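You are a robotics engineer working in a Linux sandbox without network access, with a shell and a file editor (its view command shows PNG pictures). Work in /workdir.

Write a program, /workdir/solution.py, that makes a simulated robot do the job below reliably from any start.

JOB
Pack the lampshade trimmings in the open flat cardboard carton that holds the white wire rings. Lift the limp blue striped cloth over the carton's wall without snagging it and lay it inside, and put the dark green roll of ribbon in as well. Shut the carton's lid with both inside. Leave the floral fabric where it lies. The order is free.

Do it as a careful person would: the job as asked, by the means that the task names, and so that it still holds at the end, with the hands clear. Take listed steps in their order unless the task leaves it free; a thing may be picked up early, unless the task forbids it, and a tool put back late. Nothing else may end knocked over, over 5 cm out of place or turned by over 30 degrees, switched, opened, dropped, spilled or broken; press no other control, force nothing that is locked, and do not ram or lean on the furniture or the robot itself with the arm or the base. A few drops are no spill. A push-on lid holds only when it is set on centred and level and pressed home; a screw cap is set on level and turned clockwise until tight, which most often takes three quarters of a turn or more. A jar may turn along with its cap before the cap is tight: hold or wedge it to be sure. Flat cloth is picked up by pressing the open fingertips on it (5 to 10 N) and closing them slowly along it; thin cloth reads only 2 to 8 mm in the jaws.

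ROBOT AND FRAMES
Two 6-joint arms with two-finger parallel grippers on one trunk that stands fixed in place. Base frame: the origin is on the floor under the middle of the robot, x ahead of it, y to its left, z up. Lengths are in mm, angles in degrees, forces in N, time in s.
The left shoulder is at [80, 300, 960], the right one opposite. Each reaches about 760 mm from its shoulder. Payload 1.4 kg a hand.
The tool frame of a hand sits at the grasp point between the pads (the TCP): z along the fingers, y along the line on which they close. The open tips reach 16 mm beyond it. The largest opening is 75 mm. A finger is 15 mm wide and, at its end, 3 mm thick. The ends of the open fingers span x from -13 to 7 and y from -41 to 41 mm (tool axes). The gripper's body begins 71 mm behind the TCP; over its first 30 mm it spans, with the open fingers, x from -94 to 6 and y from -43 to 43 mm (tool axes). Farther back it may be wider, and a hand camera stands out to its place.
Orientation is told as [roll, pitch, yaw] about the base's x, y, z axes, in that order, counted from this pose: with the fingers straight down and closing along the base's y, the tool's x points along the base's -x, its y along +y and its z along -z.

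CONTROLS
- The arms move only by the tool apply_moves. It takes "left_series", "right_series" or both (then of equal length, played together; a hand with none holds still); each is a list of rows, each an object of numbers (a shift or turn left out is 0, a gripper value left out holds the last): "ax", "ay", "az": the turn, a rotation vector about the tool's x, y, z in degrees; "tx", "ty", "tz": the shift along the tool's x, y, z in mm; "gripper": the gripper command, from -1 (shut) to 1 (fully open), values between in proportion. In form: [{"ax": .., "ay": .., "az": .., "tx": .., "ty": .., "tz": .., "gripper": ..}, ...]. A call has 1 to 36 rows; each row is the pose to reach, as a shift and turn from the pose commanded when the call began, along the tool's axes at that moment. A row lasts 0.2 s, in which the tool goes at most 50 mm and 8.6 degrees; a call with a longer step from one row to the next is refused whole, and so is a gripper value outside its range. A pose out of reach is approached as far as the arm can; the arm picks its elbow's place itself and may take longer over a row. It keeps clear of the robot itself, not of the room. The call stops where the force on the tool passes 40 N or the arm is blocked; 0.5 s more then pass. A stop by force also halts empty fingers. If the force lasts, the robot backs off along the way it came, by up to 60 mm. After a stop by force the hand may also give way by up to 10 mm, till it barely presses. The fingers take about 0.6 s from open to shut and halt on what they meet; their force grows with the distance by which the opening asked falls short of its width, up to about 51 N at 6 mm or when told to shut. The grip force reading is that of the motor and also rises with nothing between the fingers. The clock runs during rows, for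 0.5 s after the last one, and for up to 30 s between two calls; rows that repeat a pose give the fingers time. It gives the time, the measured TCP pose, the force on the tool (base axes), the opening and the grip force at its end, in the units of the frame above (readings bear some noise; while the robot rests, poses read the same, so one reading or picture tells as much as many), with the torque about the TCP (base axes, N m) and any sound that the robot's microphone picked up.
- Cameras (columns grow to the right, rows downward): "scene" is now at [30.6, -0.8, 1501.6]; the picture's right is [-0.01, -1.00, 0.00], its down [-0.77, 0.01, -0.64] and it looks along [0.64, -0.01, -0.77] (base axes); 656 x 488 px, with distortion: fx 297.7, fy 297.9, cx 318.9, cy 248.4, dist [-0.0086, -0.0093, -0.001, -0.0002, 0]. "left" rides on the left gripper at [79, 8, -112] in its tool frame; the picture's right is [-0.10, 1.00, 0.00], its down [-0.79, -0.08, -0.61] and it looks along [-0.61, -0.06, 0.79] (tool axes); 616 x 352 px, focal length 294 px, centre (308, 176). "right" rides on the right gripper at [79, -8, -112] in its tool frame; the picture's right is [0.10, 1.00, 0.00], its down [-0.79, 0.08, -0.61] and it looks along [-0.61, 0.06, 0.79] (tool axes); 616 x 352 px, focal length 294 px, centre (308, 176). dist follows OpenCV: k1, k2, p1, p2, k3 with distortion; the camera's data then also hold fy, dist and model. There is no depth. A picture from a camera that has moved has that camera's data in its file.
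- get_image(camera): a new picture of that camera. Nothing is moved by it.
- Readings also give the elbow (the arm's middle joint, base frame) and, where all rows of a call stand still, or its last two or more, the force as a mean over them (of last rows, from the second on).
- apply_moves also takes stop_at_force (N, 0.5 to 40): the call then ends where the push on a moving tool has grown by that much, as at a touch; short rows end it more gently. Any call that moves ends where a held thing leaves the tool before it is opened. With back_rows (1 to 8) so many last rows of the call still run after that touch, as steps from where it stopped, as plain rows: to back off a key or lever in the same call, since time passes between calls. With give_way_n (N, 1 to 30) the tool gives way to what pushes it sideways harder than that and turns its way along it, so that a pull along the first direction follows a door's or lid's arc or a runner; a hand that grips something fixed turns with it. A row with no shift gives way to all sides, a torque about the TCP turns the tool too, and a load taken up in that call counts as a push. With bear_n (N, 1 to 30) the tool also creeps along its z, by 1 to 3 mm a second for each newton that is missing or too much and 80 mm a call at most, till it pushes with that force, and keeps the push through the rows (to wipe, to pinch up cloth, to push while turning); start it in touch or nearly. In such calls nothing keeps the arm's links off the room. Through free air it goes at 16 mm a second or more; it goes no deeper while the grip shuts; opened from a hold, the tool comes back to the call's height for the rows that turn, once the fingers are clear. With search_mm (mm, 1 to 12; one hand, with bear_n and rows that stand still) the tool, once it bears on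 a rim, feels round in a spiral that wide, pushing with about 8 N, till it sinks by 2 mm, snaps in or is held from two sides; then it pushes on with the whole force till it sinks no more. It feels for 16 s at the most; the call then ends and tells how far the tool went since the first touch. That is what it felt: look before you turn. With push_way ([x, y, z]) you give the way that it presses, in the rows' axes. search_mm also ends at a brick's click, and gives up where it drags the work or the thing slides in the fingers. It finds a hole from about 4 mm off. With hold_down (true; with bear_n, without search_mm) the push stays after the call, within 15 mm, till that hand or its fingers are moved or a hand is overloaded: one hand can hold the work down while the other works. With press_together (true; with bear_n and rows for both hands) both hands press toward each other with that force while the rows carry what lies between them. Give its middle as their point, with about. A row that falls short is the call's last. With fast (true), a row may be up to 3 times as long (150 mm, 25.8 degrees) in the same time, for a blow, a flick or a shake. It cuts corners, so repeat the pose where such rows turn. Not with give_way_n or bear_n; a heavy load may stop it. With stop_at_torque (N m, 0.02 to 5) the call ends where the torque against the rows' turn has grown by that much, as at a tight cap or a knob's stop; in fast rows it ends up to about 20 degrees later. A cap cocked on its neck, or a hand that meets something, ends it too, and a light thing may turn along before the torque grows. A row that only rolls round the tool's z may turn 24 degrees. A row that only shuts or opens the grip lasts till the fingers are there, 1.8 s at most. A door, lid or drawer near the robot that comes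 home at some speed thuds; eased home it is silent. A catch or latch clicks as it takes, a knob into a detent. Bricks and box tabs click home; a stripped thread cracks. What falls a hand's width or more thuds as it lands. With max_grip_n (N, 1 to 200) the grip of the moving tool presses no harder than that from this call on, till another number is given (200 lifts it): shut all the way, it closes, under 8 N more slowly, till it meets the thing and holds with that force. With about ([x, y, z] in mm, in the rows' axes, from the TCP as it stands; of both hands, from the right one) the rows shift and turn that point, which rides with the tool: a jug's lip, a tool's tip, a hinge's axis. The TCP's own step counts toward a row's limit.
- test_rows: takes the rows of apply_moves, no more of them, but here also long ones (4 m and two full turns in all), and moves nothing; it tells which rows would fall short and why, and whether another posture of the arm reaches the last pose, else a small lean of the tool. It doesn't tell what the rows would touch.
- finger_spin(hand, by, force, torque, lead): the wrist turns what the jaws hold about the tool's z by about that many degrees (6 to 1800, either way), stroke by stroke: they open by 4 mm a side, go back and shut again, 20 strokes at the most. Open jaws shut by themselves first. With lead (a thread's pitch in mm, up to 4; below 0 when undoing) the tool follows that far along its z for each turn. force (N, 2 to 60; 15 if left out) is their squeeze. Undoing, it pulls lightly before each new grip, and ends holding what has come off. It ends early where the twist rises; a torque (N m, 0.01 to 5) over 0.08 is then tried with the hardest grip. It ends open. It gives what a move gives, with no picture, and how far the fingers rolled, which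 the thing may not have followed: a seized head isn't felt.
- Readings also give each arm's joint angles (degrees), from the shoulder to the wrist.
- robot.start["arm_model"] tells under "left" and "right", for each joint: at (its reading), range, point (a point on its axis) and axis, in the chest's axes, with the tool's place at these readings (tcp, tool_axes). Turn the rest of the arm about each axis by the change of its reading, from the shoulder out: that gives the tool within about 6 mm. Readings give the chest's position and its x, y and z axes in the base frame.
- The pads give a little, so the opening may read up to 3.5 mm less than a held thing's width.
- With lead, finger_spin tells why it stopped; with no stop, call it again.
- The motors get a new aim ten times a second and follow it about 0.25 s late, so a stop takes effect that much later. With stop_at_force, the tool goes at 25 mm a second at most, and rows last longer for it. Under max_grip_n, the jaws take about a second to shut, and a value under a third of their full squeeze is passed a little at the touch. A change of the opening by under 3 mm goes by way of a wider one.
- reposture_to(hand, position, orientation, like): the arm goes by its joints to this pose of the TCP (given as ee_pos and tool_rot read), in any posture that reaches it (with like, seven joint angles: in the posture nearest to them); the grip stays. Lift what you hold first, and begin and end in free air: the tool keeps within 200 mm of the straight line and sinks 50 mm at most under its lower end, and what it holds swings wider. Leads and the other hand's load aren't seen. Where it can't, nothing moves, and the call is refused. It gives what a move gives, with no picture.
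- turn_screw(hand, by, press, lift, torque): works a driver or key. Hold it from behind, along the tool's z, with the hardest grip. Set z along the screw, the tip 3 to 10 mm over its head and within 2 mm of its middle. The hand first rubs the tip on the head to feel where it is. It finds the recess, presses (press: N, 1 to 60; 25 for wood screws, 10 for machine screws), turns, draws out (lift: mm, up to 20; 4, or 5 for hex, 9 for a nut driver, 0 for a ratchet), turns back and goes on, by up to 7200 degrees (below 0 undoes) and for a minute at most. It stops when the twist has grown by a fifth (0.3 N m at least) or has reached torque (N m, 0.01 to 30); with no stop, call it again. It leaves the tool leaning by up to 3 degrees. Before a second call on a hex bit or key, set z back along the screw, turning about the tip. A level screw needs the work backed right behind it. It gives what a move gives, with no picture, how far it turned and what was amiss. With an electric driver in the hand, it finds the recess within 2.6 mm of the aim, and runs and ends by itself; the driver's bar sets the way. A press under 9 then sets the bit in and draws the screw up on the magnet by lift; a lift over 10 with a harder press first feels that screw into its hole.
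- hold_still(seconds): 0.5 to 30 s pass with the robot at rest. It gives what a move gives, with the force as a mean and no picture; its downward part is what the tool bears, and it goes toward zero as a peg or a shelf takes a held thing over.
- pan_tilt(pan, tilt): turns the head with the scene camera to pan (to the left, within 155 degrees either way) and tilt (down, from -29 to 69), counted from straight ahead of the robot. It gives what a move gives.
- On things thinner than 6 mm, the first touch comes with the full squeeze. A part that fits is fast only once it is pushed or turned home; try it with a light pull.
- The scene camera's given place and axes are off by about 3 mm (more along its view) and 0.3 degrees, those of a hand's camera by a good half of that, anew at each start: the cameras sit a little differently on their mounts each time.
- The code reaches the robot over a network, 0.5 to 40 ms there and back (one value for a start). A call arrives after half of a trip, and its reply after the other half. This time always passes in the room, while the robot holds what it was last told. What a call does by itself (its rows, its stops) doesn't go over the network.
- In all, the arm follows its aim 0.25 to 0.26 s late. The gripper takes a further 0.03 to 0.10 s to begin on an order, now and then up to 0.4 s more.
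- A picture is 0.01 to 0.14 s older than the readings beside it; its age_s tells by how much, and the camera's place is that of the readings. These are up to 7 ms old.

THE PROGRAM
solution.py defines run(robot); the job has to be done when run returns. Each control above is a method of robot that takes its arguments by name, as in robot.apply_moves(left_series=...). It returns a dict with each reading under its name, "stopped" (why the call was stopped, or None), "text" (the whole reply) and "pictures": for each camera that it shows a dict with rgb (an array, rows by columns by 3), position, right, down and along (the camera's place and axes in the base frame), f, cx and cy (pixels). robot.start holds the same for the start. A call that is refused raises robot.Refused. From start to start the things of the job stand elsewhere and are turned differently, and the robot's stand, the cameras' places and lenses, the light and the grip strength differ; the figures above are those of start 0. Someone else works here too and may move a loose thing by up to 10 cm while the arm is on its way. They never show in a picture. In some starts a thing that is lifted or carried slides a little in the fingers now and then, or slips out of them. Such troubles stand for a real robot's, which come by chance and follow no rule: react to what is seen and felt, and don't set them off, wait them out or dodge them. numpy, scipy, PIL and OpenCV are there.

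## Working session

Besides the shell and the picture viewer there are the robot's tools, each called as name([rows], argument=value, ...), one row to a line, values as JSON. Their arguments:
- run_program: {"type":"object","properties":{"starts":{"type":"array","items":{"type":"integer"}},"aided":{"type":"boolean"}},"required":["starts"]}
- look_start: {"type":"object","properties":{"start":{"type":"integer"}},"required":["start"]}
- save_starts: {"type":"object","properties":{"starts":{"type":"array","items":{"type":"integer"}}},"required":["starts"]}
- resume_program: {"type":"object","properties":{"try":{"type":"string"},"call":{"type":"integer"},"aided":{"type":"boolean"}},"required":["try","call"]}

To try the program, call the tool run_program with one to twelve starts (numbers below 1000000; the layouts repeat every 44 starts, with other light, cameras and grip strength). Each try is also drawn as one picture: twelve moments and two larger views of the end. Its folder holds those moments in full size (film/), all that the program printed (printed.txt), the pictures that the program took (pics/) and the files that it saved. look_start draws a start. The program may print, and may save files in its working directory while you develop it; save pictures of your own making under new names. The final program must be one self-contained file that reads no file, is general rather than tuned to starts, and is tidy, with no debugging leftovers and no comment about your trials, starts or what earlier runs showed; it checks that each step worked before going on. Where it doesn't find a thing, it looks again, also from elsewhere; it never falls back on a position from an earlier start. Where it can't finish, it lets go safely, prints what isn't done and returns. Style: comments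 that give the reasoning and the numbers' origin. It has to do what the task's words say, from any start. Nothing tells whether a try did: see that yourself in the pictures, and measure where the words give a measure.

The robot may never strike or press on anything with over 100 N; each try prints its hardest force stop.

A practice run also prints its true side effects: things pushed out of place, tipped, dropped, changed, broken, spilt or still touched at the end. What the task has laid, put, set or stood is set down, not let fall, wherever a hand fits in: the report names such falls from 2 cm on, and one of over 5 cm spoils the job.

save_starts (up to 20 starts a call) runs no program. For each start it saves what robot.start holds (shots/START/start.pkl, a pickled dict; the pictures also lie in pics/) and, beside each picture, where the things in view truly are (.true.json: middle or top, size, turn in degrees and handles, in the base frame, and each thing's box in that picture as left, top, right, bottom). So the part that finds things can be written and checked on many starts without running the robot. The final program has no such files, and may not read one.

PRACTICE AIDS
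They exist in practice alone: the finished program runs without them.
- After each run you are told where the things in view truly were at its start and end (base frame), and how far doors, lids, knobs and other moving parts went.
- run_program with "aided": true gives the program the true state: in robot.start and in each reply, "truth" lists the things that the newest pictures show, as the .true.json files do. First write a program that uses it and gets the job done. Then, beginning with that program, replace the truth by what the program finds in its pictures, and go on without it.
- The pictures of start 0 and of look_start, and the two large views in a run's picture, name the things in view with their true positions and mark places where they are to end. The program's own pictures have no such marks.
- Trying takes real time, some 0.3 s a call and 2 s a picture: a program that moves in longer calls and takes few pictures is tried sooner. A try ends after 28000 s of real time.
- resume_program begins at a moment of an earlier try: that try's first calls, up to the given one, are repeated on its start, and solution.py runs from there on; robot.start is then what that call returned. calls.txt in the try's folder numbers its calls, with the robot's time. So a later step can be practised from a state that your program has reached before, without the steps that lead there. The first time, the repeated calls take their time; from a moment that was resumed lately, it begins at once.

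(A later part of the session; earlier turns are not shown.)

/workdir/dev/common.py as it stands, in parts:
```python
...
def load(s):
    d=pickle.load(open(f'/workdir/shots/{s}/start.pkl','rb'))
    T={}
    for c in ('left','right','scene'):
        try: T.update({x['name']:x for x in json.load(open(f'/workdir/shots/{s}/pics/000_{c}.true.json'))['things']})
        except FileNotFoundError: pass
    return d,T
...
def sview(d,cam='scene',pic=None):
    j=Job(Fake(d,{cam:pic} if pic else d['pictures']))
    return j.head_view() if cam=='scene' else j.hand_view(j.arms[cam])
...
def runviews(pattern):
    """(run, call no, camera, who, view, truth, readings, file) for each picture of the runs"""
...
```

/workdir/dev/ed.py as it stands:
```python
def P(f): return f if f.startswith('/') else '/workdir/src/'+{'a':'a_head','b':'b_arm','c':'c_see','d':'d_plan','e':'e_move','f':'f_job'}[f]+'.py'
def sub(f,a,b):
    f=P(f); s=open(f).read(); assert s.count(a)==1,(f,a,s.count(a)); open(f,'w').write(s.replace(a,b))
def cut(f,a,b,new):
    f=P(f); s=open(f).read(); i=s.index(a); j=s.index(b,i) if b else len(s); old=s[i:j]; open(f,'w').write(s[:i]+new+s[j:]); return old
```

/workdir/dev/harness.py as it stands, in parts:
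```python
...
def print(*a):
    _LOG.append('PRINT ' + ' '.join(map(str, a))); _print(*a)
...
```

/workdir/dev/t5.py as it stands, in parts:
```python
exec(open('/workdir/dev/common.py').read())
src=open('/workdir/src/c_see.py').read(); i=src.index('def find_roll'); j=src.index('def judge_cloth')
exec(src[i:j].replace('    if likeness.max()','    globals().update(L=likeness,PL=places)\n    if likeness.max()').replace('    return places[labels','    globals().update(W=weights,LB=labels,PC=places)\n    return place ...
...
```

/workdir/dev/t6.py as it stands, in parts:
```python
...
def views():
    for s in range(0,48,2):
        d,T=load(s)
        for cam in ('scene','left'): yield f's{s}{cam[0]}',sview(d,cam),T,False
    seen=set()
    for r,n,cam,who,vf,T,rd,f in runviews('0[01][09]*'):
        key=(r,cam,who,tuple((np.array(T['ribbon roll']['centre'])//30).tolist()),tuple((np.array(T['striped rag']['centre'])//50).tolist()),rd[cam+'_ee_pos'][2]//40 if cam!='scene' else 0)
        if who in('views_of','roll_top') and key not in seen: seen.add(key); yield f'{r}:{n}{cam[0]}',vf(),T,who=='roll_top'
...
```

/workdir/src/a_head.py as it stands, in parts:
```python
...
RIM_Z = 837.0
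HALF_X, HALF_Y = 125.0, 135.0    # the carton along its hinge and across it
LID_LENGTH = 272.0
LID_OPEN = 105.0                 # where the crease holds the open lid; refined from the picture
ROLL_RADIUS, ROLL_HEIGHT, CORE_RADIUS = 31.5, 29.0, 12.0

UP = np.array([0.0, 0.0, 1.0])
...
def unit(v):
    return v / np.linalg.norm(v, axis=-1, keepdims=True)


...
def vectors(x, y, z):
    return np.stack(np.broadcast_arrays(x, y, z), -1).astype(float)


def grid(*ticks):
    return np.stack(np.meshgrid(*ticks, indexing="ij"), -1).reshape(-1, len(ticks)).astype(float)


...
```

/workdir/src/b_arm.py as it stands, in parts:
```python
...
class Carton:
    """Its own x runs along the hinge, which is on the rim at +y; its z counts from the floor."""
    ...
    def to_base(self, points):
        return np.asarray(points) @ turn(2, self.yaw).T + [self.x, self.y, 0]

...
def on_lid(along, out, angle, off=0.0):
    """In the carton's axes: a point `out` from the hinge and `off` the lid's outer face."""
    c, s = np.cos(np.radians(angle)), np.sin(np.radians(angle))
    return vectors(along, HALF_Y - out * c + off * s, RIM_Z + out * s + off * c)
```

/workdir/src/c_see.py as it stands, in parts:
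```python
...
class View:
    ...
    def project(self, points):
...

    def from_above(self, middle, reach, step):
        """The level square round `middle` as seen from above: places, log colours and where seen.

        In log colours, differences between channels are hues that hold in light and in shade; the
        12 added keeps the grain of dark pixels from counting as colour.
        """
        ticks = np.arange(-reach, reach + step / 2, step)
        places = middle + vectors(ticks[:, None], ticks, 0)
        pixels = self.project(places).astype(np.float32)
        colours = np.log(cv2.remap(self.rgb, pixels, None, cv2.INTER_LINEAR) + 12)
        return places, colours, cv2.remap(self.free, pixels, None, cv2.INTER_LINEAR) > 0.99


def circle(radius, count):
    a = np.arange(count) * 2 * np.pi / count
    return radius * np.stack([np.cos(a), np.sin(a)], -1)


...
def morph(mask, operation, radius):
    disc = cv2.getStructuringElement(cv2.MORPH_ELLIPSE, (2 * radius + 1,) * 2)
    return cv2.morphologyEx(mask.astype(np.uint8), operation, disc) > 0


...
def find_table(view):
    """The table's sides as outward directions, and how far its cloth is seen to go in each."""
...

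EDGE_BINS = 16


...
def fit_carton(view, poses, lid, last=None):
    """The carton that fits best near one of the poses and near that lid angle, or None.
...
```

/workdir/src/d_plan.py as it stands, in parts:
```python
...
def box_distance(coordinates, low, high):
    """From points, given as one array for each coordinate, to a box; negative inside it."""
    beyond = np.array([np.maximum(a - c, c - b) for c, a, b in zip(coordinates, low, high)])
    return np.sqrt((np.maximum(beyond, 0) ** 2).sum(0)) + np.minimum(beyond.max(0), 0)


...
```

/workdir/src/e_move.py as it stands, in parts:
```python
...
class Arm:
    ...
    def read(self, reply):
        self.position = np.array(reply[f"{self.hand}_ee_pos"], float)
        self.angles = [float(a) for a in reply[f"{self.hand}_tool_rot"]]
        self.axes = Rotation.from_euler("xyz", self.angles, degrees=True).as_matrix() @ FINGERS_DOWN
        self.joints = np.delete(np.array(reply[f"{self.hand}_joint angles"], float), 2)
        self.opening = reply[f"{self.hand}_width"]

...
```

resume_program(try="011_start80", call=52, aided=true)

```text
start 80: the program ran to its end; ended at 164 s after 30 calls; force stops 0; side effects: none; picture: runs/012_start80/film.png
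truly, at the start (base frame, mm): ribbon roll middle [223.0, 101.0, 786.0], turned 0.0 degrees; ring carton middle [565.0, -79.0, 798.0], turned -51.0 degrees; striped rag middle [413.0, 204.0, 788.0], its own corners [[357.0, 187.0, 773.0], [364.0, 160.0, 798.0], [472.0, 116.0, 782.0], [369.0, 216.0, 782.0]], 27% lying open; ring carton lid middle [698.0, 30.0, 972.0], turned to 104.8 degrees (shut 0.0, open 120.0); iron rest middle [495.0, 368.0, 779.0], turned 135.0 degrees; wool pressing mat middle [276.0, 347.0, 766.0], turned -45.0 degrees; floral fabric piece middle [180.0, 387.0, 773.0], its own corners [[-43.0, 411.0, 772.0], [207.0, 186.0, 772.0], [381.0, 357.0, 780.0], [133.0, 581.0, 772.0]], 100% lying open; iron dial middle [699.0, 192.0, 807.0], turned to 0.0 degrees (shut 0.0, open 240.0); craft iron middle [688.0, 204.0, 817.0], turned 132.0 degrees; wire ring middle [560.0, -76.0, 765.0], turned 129.0 degrees; wire ring middle [570.0, -82.0, 768.0], turned 169.0 degrees; small spray bottle middle [629.0, 601.0, 872.0], turned -25.0 degrees
truly, at the end (base frame, mm): ribbon roll middle [467.0, -54.0, 777.0], turned -21.0 degrees; ring carton middle [521.0, -82.0, 798.0], turned -29.0 degrees; striped rag middle [544.0, -61.0, 783.0], its own corners [[610.0, -23.0, 764.0], [536.0, 1.0, 764.0], [487.0, -84.0, 765.0], [526.0, -4.0, 764.0]], 26% lying open; ring carton lid middle [518.0, -87.0, 848.0], turned to 3.9 degrees (shut 0.0, open 120.0); floral fabric piece middle [180.0, 387.0, 773.0], its own corners [[-43.0, 411.0, 772.0], [208.0, 186.0, 772.0], [381.0, 357.0, 780.0], [132.0, 581.0, 772.0]], 100% lying open; wool pressing mat middle [276.0, 347.0, 766.0], turned -45.0 degrees; iron rest middle [495.0, 368.0, 779.0], turned 135.0 degrees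; small spray bottle trigger middle [602.0, 614.0, 940.0], turned to -0.0 degrees (shut 0.0, open 20.0); wire ring middle [514.0, -81.0, 765.0], turned 150.0 degrees; wire ring middle [526.0, -83.0, 768.0], turned -170.0 degrees; small spray bottle middle [629.0, 601.0, 872.0], turned -25.0 degrees
truly, parts that move: ring carton lid turns from 0 (shut) to 120 (open) degrees: 104.8 at the start, 3.9 to 104.9 on the way, 3.9 at the end; iron dial turns from 0 (shut) to 240 (open) degrees: 0 at the start, 0 to 0 on the way, 0 at the end; small spray bottle trigger turns from 0 (shut) to 20 (open) degrees: -0 at the start, -0 to -0 on the way, -0 at the end
Carton(x=np.float64(572.0), y=np.float64(-75.0), yaw=np.float64(309.6), lid=np.float64(104.5))
left plan [-45, 204, 117] read [-49, 206, 121] z own [ 1.   0.1 -0.2] 565.0 -79.0 -51.0 lid 104.9
left plan [-45, 204, 109] read [-47, 206, 113] z own [ 1.   0.  -0.2] 565.0 -79.0 -51.0 lid 104.9
left plan [-45, 204, 100] read [-48, 202, 105] z own [ 1.  -0.  -0.2] 565.0 -79.0 -51.0 lid 99.9
left plan [-45, 204, 92] read [-47, 201, 96] z own [ 1.  -0.1 -0.2] 565.0 -79.0 -51.0 lid 92.9
left plan [-45, 204, 83] read [-44, 199, 88] z own [ 1.  -0.1 -0.2] 565.0 -79.0 -51.0 lid 84.6
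left plan [-45, 204, 75] read [-43, 198, 79] z own [ 1.  -0.2 -0.2] 565.0 -79.0 -51.0 lid 75.8
left plan [-45, 204, 66] read [-43, 198, 70] z own [ 0.9 -0.3 -0.2] 565.0 -79.0 -51.0 lid 67.2
left plan [-45, 204, 58] read [-44, 196, 61] z own [ 0.9 -0.3 -0.2] 565.0 -79.0 -51.0 lid 58.7
left plan [-45, 204, 50] read [-43, 202, 56] z own [ 0.9 -0.4 -0.2] 565.0 -79.0 -50.0 lid 53.2
left plan [-45, 204, 41] read [-38, 195, 53] z own [ 0.8 -0.6 -0.2] 557.0 -84.0 -40.0 lid 50.8
Carton(x=np.float64(564.0), y=np.float64(-79.0), yaw=np.float64(320.8), lid=np.float64(50.5))
left plan [-36, 201, 65] read [-34, 196, 67] z own [ 0.7  0.1 -0.7] 557.0 -83.0 -40.0 lid 50.8
left plan [-36, 201, 58] read [-33, 193, 60] z own [ 0.7  0.  -0.7] 557.0 -83.0 -40.0 lid 50.8
left plan [-36, 201, 50] read [-33, 192, 53] z own [ 0.7  0.  -0.7] 558.0 -83.0 -39.0 lid 50.7
left plan [-36, 201, 43] read [-24, 189, 52] z own [ 0.7 -0.1 -0.7] 553.0 -87.0 -34.0 lid 49.7
left plan [-36, 201, 36] read [-11, 187, 51] z own [ 0.7 -0.1 -0.7] 546.0 -86.0 -32.0 lid 49.4
left plan [-36, 201, 29] read [-3, 183, 40] z own [ 0.7 -0.2 -0.7] 522.0 -83.0 -29.0 lid 38.0
left plan [-36, 201, 22] read [-4, 177, 31] z own [ 0.7 -0.2 -0.7] 521.0 -82.0 -29.0 lid 29.1
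left plan [-36, 201, 15] read [-6, 172, 22] z own [ 0.7 -0.2 -0.7] 521.0 -82.0 -29.0 lid 20.9
left plan [-36, 201, 8] read [-5, 170, 15] z own [ 0.7 -0.3 -0.7] 521.0 -82.0 -29.0 lid 13.6
left plan [-36, 201, 1] read [-8, 168, 5] z own [ 0.7 -0.3 -0.7] 521.0 -82.0 -29.0 lid 4.0
```

```bash
cd /workdir/dev && cat > t8.py <<'E'
exec(open('/workdir/dev/common.py').read())
u,v=unit(np.array([1.,1,0])),unit(np.array([1.,-1,0]))
M={s:load(s) for s in range(44)}
print(sorted({tuple(int(c) for c in M[s][1]['wool pressing mat']['centre'][:2]) for s in M}))
tiles=[]
for s in (20,12,36,0):
    d,T=M[s]; vw=sview(d); m=np.array([*T['wool pressing mat']['centre'][:2],0])
    c=vw.project(m-110*u+575*v+1000*UP).round(); print(s,m,c)
    im=cv2.getRectSubPix(vw.rgb.astype(np.uint8),(101,101),tuple(c)); im=cv2.resize(im[:,:,::-1],None,fx=3,fy=3,interpolation=cv2.INTER_CUBIC); tiles.append(im)
f=sorted(glob.glob('/workdir/runs/011_start80/pics/*scene.png'))
row2=[]
for r,n,cam,who,vf,T,rd,f in runviews('011_start80'):
    if n in(55,61,63,71):
        vw=vf(); m=np.array([*T['wool pressing mat']['centre'][:2],0]); c=vw.project(m-110*u+575*v+1000*UP).round()
        im=cv2.getRectSubPix(vw.rgb.astype(np.uint8),(101,101),tuple(c)); row2.append(cv2.resize(im[:,:,::-1],None,fx=3,fy=3,interpolation=cv2.INTER_CUBIC))
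cv2.imwrite('z.jpg',np.vstack([np.hstack(tiles),np.hstack(row2)]),[1,95])
E
python3 t8.py
```

```text
[(240, 382), (276, 347), (276, 417), (311, 311), (311, 382), (346, 276), (346, 347), (346, 417), (346, 488), (417, 205), (417, 347)]
20 [417. 205.   0.] [334. 202.]
12 [276. 417.   0.] [369. 174.]
36 [276. 347.   0.] [363. 157.]
0 [240. 382.   0.] [358. 209.]
```

View /workdir/dev/z.jpg

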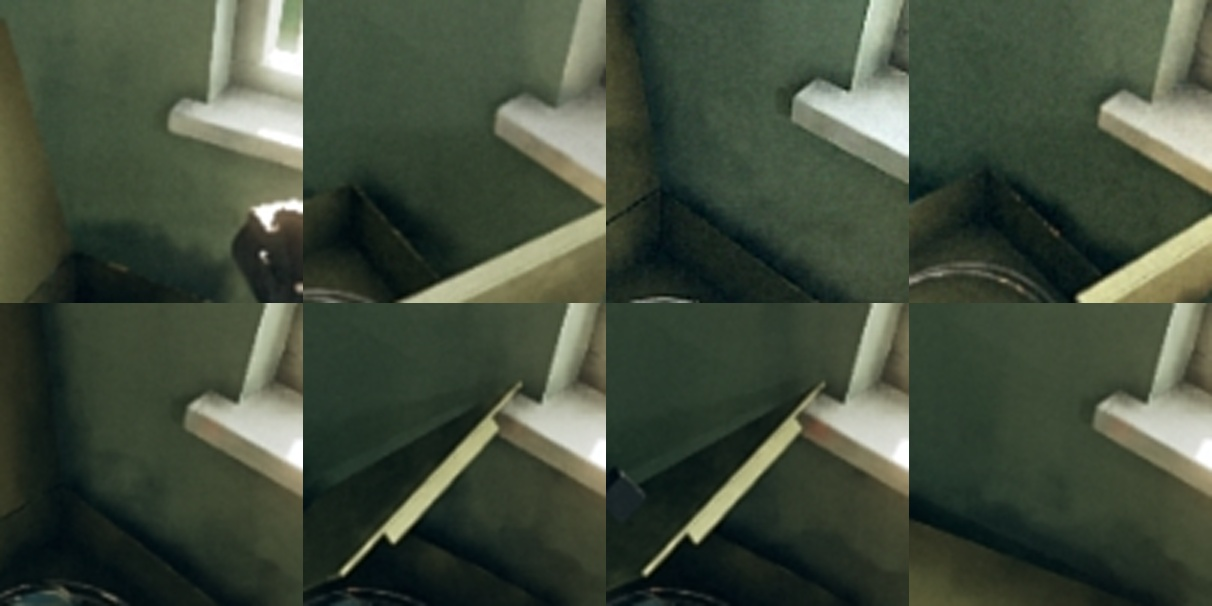

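```bash
cd /workdir/dev && cat > t8.py <<'E'
exec(open('/workdir/dev/common.py').read())
from scipy.optimize import least_squares
u,v=unit(np.array([1.,1,0])),unit(np.array([1.,-1,0]))
M={s:load(s) for s in range(44)}
V={s:sview(M[s][0]) for s in (20,12,36,0)}
mat=lambda s: np.array([*M[s][1]['wool pressing mat']['centre'][:2],0])
C={20:(334,202),12:(369,174),36:(363,157),0:(358,209)}
for name,px in (('top front',[(168,113),(194,107),(187,97),(191,106)]),('bottom front',[(168,130),(192,133),(186,119),(189,127)]),('top back',[(184,98),(224,92),(211,79),(214,89)])):
    obs={s:np.array(C[s])-50+(np.array(p)+.5)/3-.5 for s,p in zip(C,px)}
    r=least_squares(lambda x:np.concatenate([V[s].project(mat(s)+x[0]*u+x[1]*v+x[2]*UP)-obs[s] for s in C]),[-110,575,1000])
    print(name,r.x.round(),r.fun.round(1))
    if name=='top front': S=r.x
for s in range(44):
    t=M[s][1]['ring carton']; c=Carton(*t['centre'][:2],t['yaw'],105)
    best=(1e9,)
    for a in range(0,106,2):
        p=c.to_base(on_lid(*grid(np.linspace(-125,125,11),np.linspace(0,272,56)).T,a))-mat(s)
        d=box_distance((p@u,p@v,p[:,2]),(-2000,S[1],S[2]-40),(S[0],900,S[2]))
        inside=(p@u<S[0])&(p[:,2]<S[2])&(p[:,2]>S[2]-40)
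        best=min(best,(d.min(),a,(p@v)[inside].max()-S[1] if inside.any() else -99))
    if best[0]<60: print(s,'uv',((np.array([c.x,c.y,0])-mat(s))@np.array([u,v]).T).round(),'yaw',c.yaw,'gap %.0f at lid %d overlap %.0f'%best)
E
python3 t8.py
```

```text
top front [-102.  629. 1010.] [ 0.2  0.3  0.7 -1.3  0.7  0.8 -1.6  0.3]
bottom front [-105.  627.  991.] [ 0.6  0.6  0.5 -2.   0.5  1.5 -1.4  0. ]
top back [-107.  655. 1014.] [-0.1  0.6  0.2 -1.7  1.3  0.7 -1.4  0.7]
0 uv [-76. 503.] yaw 125.0 gap 3 at lid 52 overlap -4
1 uv [-81. 460.] yaw -43.0 gap 40 at lid 30 overlap -40
2 uv [-65. 461.] yaw 142.0 gap 22 at lid 104 overlap -22
3 uv [-110.  450.] yaw -45.0 gap 54 at lid 30 overlap -54
5 uv [-133.  499.] yaw 133.0 gap 4 at lid 40 overlap -4
6 uv [-46. 486.] yaw 128.0 gap 24 at lid 56 overlap -25
7 uv [-78. 465.] yaw 137.0 gap 33 at lid 104 overlap -33
8 uv [-48. 462.] yaw 138.0 gap 33 at lid 104 overlap -33
9 uv [-137.  499.] yaw -34.0 gap -11 at lid 32 overlap 11
10 uv [-112.  483.] yaw -57.0 gap 16 at lid 58 overlap -17
11 uv [-108.  469.] yaw 42.0 gap 52 at lid 24 overlap -99
12 uv [-63. 484.] yaw 124.0 gap 25 at lid 50 overlap -25
13 uv [-142.  445.] yaw 136.0 gap 56 at lid 104 overlap -56
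14 uv [-148.  463.] yaw 126.0 gap 32 at lid 38 overlap -33
15 uv [-75. 458.] yaw -55.0 gap 48 at lid 48 overlap -49
16 uv [-128.  476.] yaw 131.0 gap 26 at lid 38 overlap -99
17 uv [-120.  496.] yaw -49.0 gap 7 at lid 56 overlap -7
18 uv [-118.  484.] yaw -28.0 gap -3 at lid 30 overlap 4
19 uv [-42. 486.] yaw -51.0 gap 24 at lid 42 overlap -24
20 uv [-153.  451.] yaw -46.0 gap 52 at lid 62 overlap -52
21 uv [-110.  450.] yaw -45.0 gap 54 at lid 30 overlap -54
22 uv [-110.  450.] yaw -45.0 gap 54 at lid 30 overlap -54
23 uv [-82. 462.] yaw 128.0 gap 43 at lid 48 overlap -43
24 uv [-71. 469.] yaw -35.0 gap 20 at lid 28 overlap -99
25 uv [-169.  474.] yaw -58.0 gap 11 at lid 78 overlap -99
26 uv [-37. 489.] yaw 130.0 gap 21 at lid 64 overlap -21
27 uv [-91. 481.] yaw 29.0 gap 39 at lid 26 overlap -99
28 uv [-124.  489.] yaw 58.0 gap 11 at lid 28 overlap -99
29 uv [-123.  468.] yaw -39.0 gap 26 at lid 30 overlap -26
30 uv [-47. 496.] yaw -44.0 gap 6 at lid 30 overlap -6
31 uv [-145.  483.] yaw 113.0 gap -4 at lid 32 overlap 6
32 uv [-124.  470.] yaw 122.0 gap 26 at lid 36 overlap -27
33 uv [-92. 478.] yaw 47.0 gap 40 at lid 26 overlap -99
34 uv [-40. 460.] yaw -36.0 gap 30 at lid 28 overlap -99
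35 uv [-132.  467.] yaw 36.0 gap 47 at lid 24 overlap -99
36 uv [-97. 506.] yaw -51.0 gap -1 at lid 48 overlap 1
37 uv [-165.  486.] yaw -50.0 gap 12 at lid 68 overlap -12
38 uv [-110.  450.] yaw -45.0 gap 54 at lid 30 overlap -54
39 uv [-174.  467.] yaw 139.0 gap 25 at lid 104 overlap -25
40 uv [-170.  507.] yaw -38.0 gap -13 at lid 34 overlap 13
41 uv [-118.  486.] yaw -41.0 gap 12 at lid 30 overlap -12
42 uv [-110.  450.] yaw -45.0 gap 54 at lid 30 overlap -54
43 uv [-82. 482.] yaw 137.0 gap 16 at lid 104 overlap -16
```

```bash
cd /workdir/dev && cat > t9.py <<'E'
exec(open('/workdir/dev/common.py').read())
u,v=unit(np.array([1.,1,0])),unit(np.array([1.,-1,0]))
def find_sill(view, side, distance):
    along = np.cross(UP, side)
    out = np.arange(distance - 40, distance + 200, 2.0)
    places = out[:, None, None] * side + np.arange(-400, 800, 10)[:, None] * along + 990 * UP
    pixels = view.project(places).astype(np.float32)
    light = np.log(cv2.remap(view.rgb[..., 2], pixels, None, cv2.INTER_LINEAR, borderMode=cv2.BORDER_REPLICATE) + 12)
    rise = np.percentile(light[8:] - light[:-8], 75, axis=1)
    return out[4 + rise.argmax()], rise.max()
def V():
    for s in range(48):
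        d,T=load(s); yield s,sview(d),T
    for r,n,cam,who,vf,T,rd,f in runviews('01*'):
        if who=='survey': yield r,vf(),T
o=[]
for s,vw,T in V():
    m=np.array([*T['wool pressing mat']['centre'][:2],0]); sides,dist=find_table(vw)
    i=(sides@v).argmax(); j=(sides@u).argmax()
    ref=m-110*u
    a,b=find_sill(vw,sides[i],dist[i])
    o.append('%s: %.0f° t%.0f s%.0f %.1f (%.1f)'%(s,np.degrees(np.arctan2(sides[i][1],sides[i][0])),dist[i]-ref@sides[i],a-ref@sides[i],b,find_sill(vw,sides[j],dist[j])[1]))
print(' | '.join(o))
m=np.array([276,347,0])
for c in [(565,-79,-50.5,53.2),(557,-84,-40,50.8),(553,-87,-34,49.7),(546,-86,-32,49.4),(522,-83,-29,38)]:
    c=Carton(*c)
    for z in (1000,1010,1020):
        r=(z-837)/np.sin(np.radians(c.lid)); p=c.to_base(on_lid(125,r,c.lid))-m; print('z',z,'r %.0f u %.0f v %.0f'%(r,p@u,p@v),end='; ')
    print()
E
python3 t9.py
```

```text
0: -46° t609 s657 0.5 (0.0) | 1: -46° t614 s794 0.5 (0.0) | 2: -45° t612 s778 0.3 (0.1) | 3: -45° t609 s779 0.5 (0.0) | 4: -46° t605 s633 0.5 (0.0) | 5: -46° t613 s669 0.6 (0.0) | 6: -44° t616 s642 0.7 (0.0) | 7: -45° t600 s766 0.3 (0.0) | 8: -45° t606 s774 0.5 (0.0) | 9: -45° t599 s637 0.5 (0.0) | 10: -45° t606 s626 0.5 (0.0) | 11: -45° t607 s633 0.4 (0.0) | 12: -44° t608 s760 0.4 (0.0) | 13: -45° t607 s797 0.3 (0.0) | 14: -45° t613 s659 0.5 (0.0) | 15: -44° t607 s633 0.4 (0.0) | 16: -46° t598 s658 0.5 (0.0) | 17: -46° t585 s625 0.4 (0.0) | 18: -45° t606 s658 0.4 (0.1) | 19: -45° t605 s777 0.4 (0.0) | 20: -44° t614 s624 0.4 (0.0) | 21: -46° t600 s630 0.3 (0.0) | 22: -45° t593 s621 0.3 (0.0) | 23: -45° t604 s782 0.5 (0.0) | 24: -45° t607 s777 0.5 (0.0) | 25: -44° t621 s633 0.4 (0.0) | 26: -46° t606 s784 0.4 (0.1) | 27: -44° t621 s781 0.3 (0.0) | 28: -44° t603 s775 0.5 (0.0) | 29: -45° t599 s629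 0.4 (0.0) | 30: -45° t598 s776 0.4 (0.1) | 31: -46° t603 s647 0.6 (0.0) | 32: -45° t611 s669 0.5 (0.0) | 33: -45° t617 s785 0.3 (0.0) | 34: -45° t610 s780 0.5 (0.1) | 35: -45° t625 s803 0.5 (0.0) | 36: -45° t603 s651 0.3 (0.1) | 37: -46° t603 s641 0.6 (0.0) | 38: -45° t603 s781 0.4 (0.0) | 39: -45° t607 s663 0.7 (0.0) | 40: -46° t592 s650 0.7 (0.1) | 41: -45° t602 s638 0.5 (0.0) | 42: -44° t582 s628 0.5 (0.0) | 43: -45° t607 s657 0.5 (0.0) | 44: -46° t610 s650 0.8 (0.0) | 45: -45° t603 s785 0.2 (0.0) | 46: -43° t619 s765 0.2 (0.0) | 47: -45° t598 s640 0.3 (0.0) | 010/48: -44° t605 s645 0.5 (0.0) | 010/50: -45° t617 s655 0.7 (0.0) | 010/64: -45° t604 s664 0.7 (0.0) | 010/71: -44° t617 s649 0.5 (0.0) | 010/76: -44° t608 s652 0.5 (0.0) | 010/79: -45° t608 s636 0.5 (0.0) | 010/83: -44° t608 s630 0.5 (0.0) | 011/48: -44° t605 s645 0.5 (0.0) | 011/51: -45° t606 s786 0.4 (0.0) | 011/56: -45° t622 s656 0.7 (0.0) | 011/64: -45° t604 s666 0.7 (0.0) | 011/79: -45° t608 s636 0.5 (0.0) | 011/80: -45° t603 s659 0.6 (0.0)
z 1000 r 204 u -96 v 631; z 1010 r 216 u -103 v 631; z 1020 r 229 u -111 v 630; 
z 1000 r 210 u -93 v 628; z 1010 r 223 u -101 v 629; z 1020 r 236 u -109 v 629; 
z 1000 r 214 u -90 v 626; z 1010 r 227 u -99 v 628; z 1020 r 240 u -107 v 629; 
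z 1000 r 215 u -92 v 620; z 1010 r 228 u -100 v 622; z 1020 r 241 u -108 v 624; 
z 1000 r 265 u -166 v 618; z 1010 r 281 u -179 v 622; z 1020 r 297 u -191 v 626; 
```

```bash
cd /workdir/dev && cat > t10.py <<'E'
exec(open('/workdir/dev/common.py').read())
u,v=unit(np.array([1.,1,0])),unit(np.array([1.,-1,0]))
def V():
    for r,n,cam,who,vf,T,rd,f in runviews('0[01][09]*'):
        if who=='survey': yield r,vf(),T
    for r,n,cam,who,vf,T,rd,f in runviews('011_start[58]*'):
        if who=='survey': yield r,vf(),T
    for s in (2,13,45,46):
        d,T=load(s); yield s,sview(d),T
tiles=[]
for s,vw,T in V():
    m=np.array([*T['wool pressing mat']['centre'][:2],0])
    P=m+np.arange(100,-700,-2.5)[:,None,None]*u+np.arange(450,800,2.5)[:,None]*v+990*UP
    im=cv2.remap(vw.rgb*(.5+.5*vw.free[...,None]),vw.project(P).astype(np.float32),None,cv2.INTER_LINEAR).astype(np.uint8)[:,:,::-1].copy()
    im[::6,68]=[0,0,255]; cv2.putText(im,str(s),(2,12),0,.4,(0,255,255)); tiles.append(im)
cv2.imwrite('z.jpg',np.vstack([np.hstack(tiles[i:i+9]) for i in range(0,18,9)]),[1,95])
E
python3 t10.py
```

```text
(no output)
```

View /workdir/dev/z.jpg

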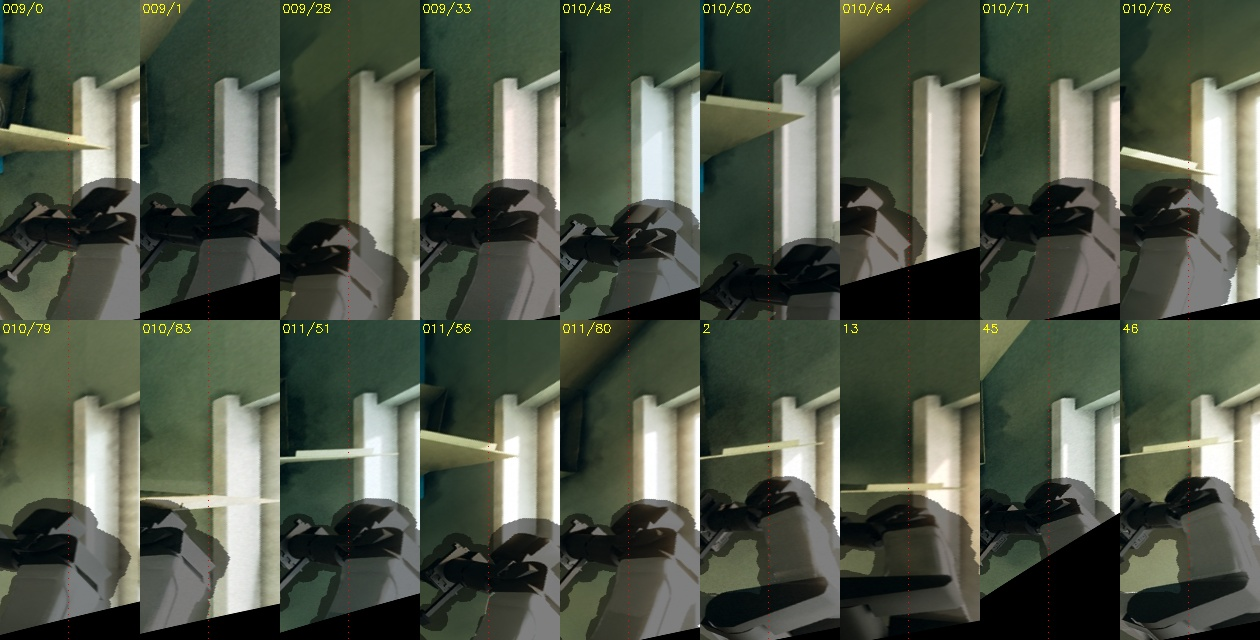

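```bash
cd /workdir/dev && python3 - <<'E'
from ed import *
sub('a','ROLL_RADIUS, ROLL_HEIGHT, CORE','SILL_Z = 1000.0                  # the underside of the window sill, which is 20 mm thick\nROLL_RADIUS, ROLL_HEIGHT, CORE')
sub('b','''    return vectors(along, HALF_Y - out * c + off * s, RIM_Z + out * s + off * c)
''','''    return vectors(along, HALF_Y - out * c + off * s, RIM_Z + out * s + off * c)


@dataclass(frozen=True)
class Sill:
    """The window sill beside the table. It runs from its far corner back past the robot."""
    corner: np.ndarray
    outward: np.ndarray
    onward: np.ndarray

    def clearance(self, carton):
        """By how much the lid will pass it on its way down; negative where it would catch on it."""
        swept = grid((-HALF_X, HALF_X), np.linspace(0, LID_LENGTH, 40), np.linspace(0, carton.lid, 50))
        offsets = carton.to_base(on_lid(*swept.T)) - self.corner
        abreast = (offsets @ self.onward < 15) & (offsets[:, 2] > -8) & (offsets[:, 2] < 28)
        return np.min(-offsets[abreast] @ self.outward, initial=np.inf)
''')
sub('c','''EDGE_BINS = 16
''','''def find_sill(view, outward, distance):
    """The sill beyond a side of the table, or None: the first long step from dark wall to white."""
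    onward = np.cross(UP, outward) * np.sign(-outward[1])
    places = (np.arange(distance - 50, distance + 100, 2)[:, None, None] * outward
              + np.arange(-300, 700, 5)[:, None] * onward + SILL_Z * UP)
    colours, seen = view.sample(places)
    rises = (colours[8:, :, 2] - colours[:-8, :, 2]) * (seen[8:] & seen[:-8])    # about 1.0 at the sill
    steps = morph(rises > 0.5, cv2.MORPH_OPEN, 1)
    long = np.flatnonzero(steps.sum(1) > 24)
    if not len(long):
        return None
    row = long[0] + (rises * steps)[long[0]:long[0] + 8].sum(1).argmax()
    return Sill(places[row + 4][steps[row]][-1], outward, onward)


EDGE_BINS = 16
''')
cut('c','    def from_above','\n\ndef circle','''    def sample(self, places):
        """The log colours at a sheet of places, and which of them are seen.

        In log colours, differences between channels are hues that hold in light and in shade; the
        12 added keeps the grain of dark pixels from counting as colour.
        """
        pixels = self.project(places).astype(np.float32)
        colours = np.log(cv2.remap(self.rgb, pixels, None, cv2.INTER_LINEAR) + 12)
        return colours, cv2.remap(self.free, pixels, None, cv2.INTER_LINEAR) > 0.99

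    def from_above(self, middle, reach, step):
        """The level square round `middle` as seen from above: places, log colours and where seen."""
        ticks = np.arange(-reach, reach + step / 2, step)
        places = middle + vectors(ticks[:, None], ticks, 0)
        return places, *self.sample(places)
''')
E
cat > t9.py <<'E'
exec(open('/workdir/dev/common.py').read())
u,v=unit(np.array([1.,1,0])),unit(np.array([1.,-1,0]))
def V():
    for s in range(48):
        d,T=load(s); yield s,sview(d),T
    for r,n,cam,who,vf,T,rd,f in runviews('01[01]*'):
        if who=='survey': yield r,vf(),T
o=[];E=[]
for s,vw,T in V():
    m=np.array([*T['wool pressing mat']['centre'][:2],0]); sides,dist=find_table(vw)
    i=(sides@v).argmax(); j=(sides@u).argmax()
    a=find_sill(vw,sides[i],dist[i]); b=find_sill(vw,sides[j],dist[j])
    if b: o.append(f'{s} FALSE')
    if not a: o.append(f'{s} NONE'); continue
    t=T['ring carton']; tc=Carton(*t['centre'][:2],t['yaw'],105)
    c=fit_carton(vw,np.array([[tc.x,tc.y,tc.yaw]])+grid((-15,0,15),(-15,0,15),(-6,0,6)),105) or tc
    tr=Sill(m-108*u+620*v+1000*UP,v,u).clearance(tc)
    E.append([(a.corner-m)@u,(a.corner-m)@v,min(a.clearance(c),99)-min(tr,99)])
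    if min(tr,a.clearance(c))<12: o.append('%s: %.0f/%.0f'%(s,a.clearance(c),tr))
print(' | '.join(o)); print(np.percentile(E,[0,5,50,95,100],axis=0).round())
E
python3 t9.py
```

```text
0: -1/-7 | 5: 3/-6 | 9: -16/-18 | 10: 10/6 | 11 NONE | 17: 15/-3 | 18: -7/-8 | 19 NONE | 20 NONE | 21 NONE | 22 NONE | 25: 7/0 | 26: 38/11 | 30: inf/-3 | 31: -8/-10 | 36: -5/-12 | 37: 8/2 | 40: -23/-21 | 41: 6/4 | 42 NONE | 43: 34/6 | 44: 4/-7 | 011/80: -10/-12
[[-156.  607.   -5.]
 [-141.  614.   -2.]
 [-111.  623.    5.]
 [-100.  641.   25.]
 [ -90.  645.  102.]]
```

```bash
cd /workdir/dev && cat > t10.py <<'E'
exec(open('/workdir/dev/common.py').read())
src=open('/workdir/src/c_see.py').read(); i=src.index('def find_sill'); j=src.index('EDGE_BINS =')
exec(src[i:j].replace('    long =','    globals().update(RI=rises,CO=colours,SE=seen,PL=places)\n    long ='))
u,v=unit(np.array([1.,1,0])),unit(np.array([1.,-1,0]))
def V():
    for s in range(48):
        d,T=load(s); yield s,sview(d),T
    for r,n,cam,who,vf,T,rd,f in runviews('0[01][901]*'):
        if who=='survey': yield r,vf(),T
tiles=[]
for s,vw,T in V():
    m=np.array([*T['wool pressing mat']['centre'][:2],0]); sides,dist=find_table(vw); i=(sides@v).argmax()
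    a=find_sill(vw,sides[i],dist[i])
    e=None if a is None else np.array([(a.corner-m)@u+108,(a.corner-m)@v-620]).round()
    if e is not None and abs(e[0])<20 and abs(e[1])<10: continue
    print(s,e,end='; ')
    im=((np.exp(CO)-12)*(.5+.5*SE[...,None])).clip(0,255)[4:-4]
    im=np.concatenate([im,np.dstack([RI.clip(0,1)*255,RI.clip(0,1)*255*(RI<.5),RI*0])]).transpose(1,0,2)[::-1,:,::-1].astype(np.uint8).copy()
    cv2.putText(im,str(s),(2,12),0,.4,(0,255,255)); tiles.append(im)
while len(tiles)%9: tiles.append(tiles[0]*0)
cv2.imwrite('z.jpg',np.vstack([np.hstack(tiles[i:i+9]) for i in range(0,len(tiles),9)]),[1,95])
E
python3 t10.py
```

```text
2 [ 7. 20.]; 5 [-8. 11.]; 6 [18. 12.]; 7 [-28.  12.]; 8 [ 7. 18.]; 11 None; 15 [14. 25.]; 19 None; 20 None; 21 None; 22 None; 26 [-3. 24.]; 27 [-22.   5.]; 28 [  4. -13.]; 30 [-48.  20.]; 36 [-33.   1.]; 42 None; 43 [-12.  25.]; 44 [-41.  -1.]; 46 [-17.  16.]; 47 [-33.  -2.]; 009/28 [-32.  -8.]; Traceback (most recent call last):
  File "/workdir/dev/t10.py", line 21, in <module>
    cv2.imwrite('z.jpg',np.vstack([np.hstack(tiles[i:i+9]) for i in range(0,len(tiles),9)]),[1,95])
                        ~~~~~~~~~^^^^^^^^^^^^^^^^^^^^^^^^^^^^^^^^^^^^^^^^^^^^^^^^^^^^^^^^^^
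    return _nx.concatenate(arrs, 0, dtype=dtype, casting=casting)
           ~~~~~~~~~~~~~~~^^^^^^^^^^^^^^^^^^^^^^^^^^^^^^^^^^^^^^^
ValueError: all the input array dimensions except for the concatenation axis must match exactly, but along dimension 1, the array at index 0 has size 1208 and the array at index 1 has size 1206
```

View /workdir/dev/z.jpg

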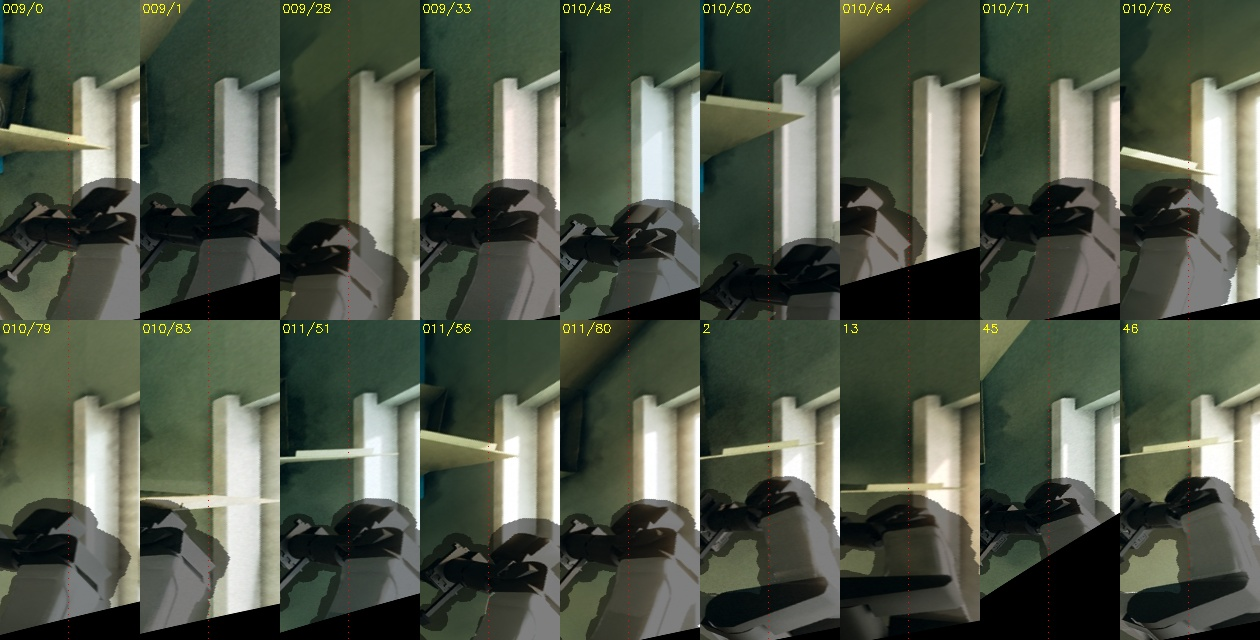

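```bash
cd /workdir/dev && python3 - <<'E'
from ed import *
sub('c','(np.arange(distance - 50, distance + 100, 2)[:, None, None] * outward','((distance + np.arange(-50, 100, 2))[:, None, None] * outward')
E
python3 t10.py >/dev/null
```

```text
(no output)
```

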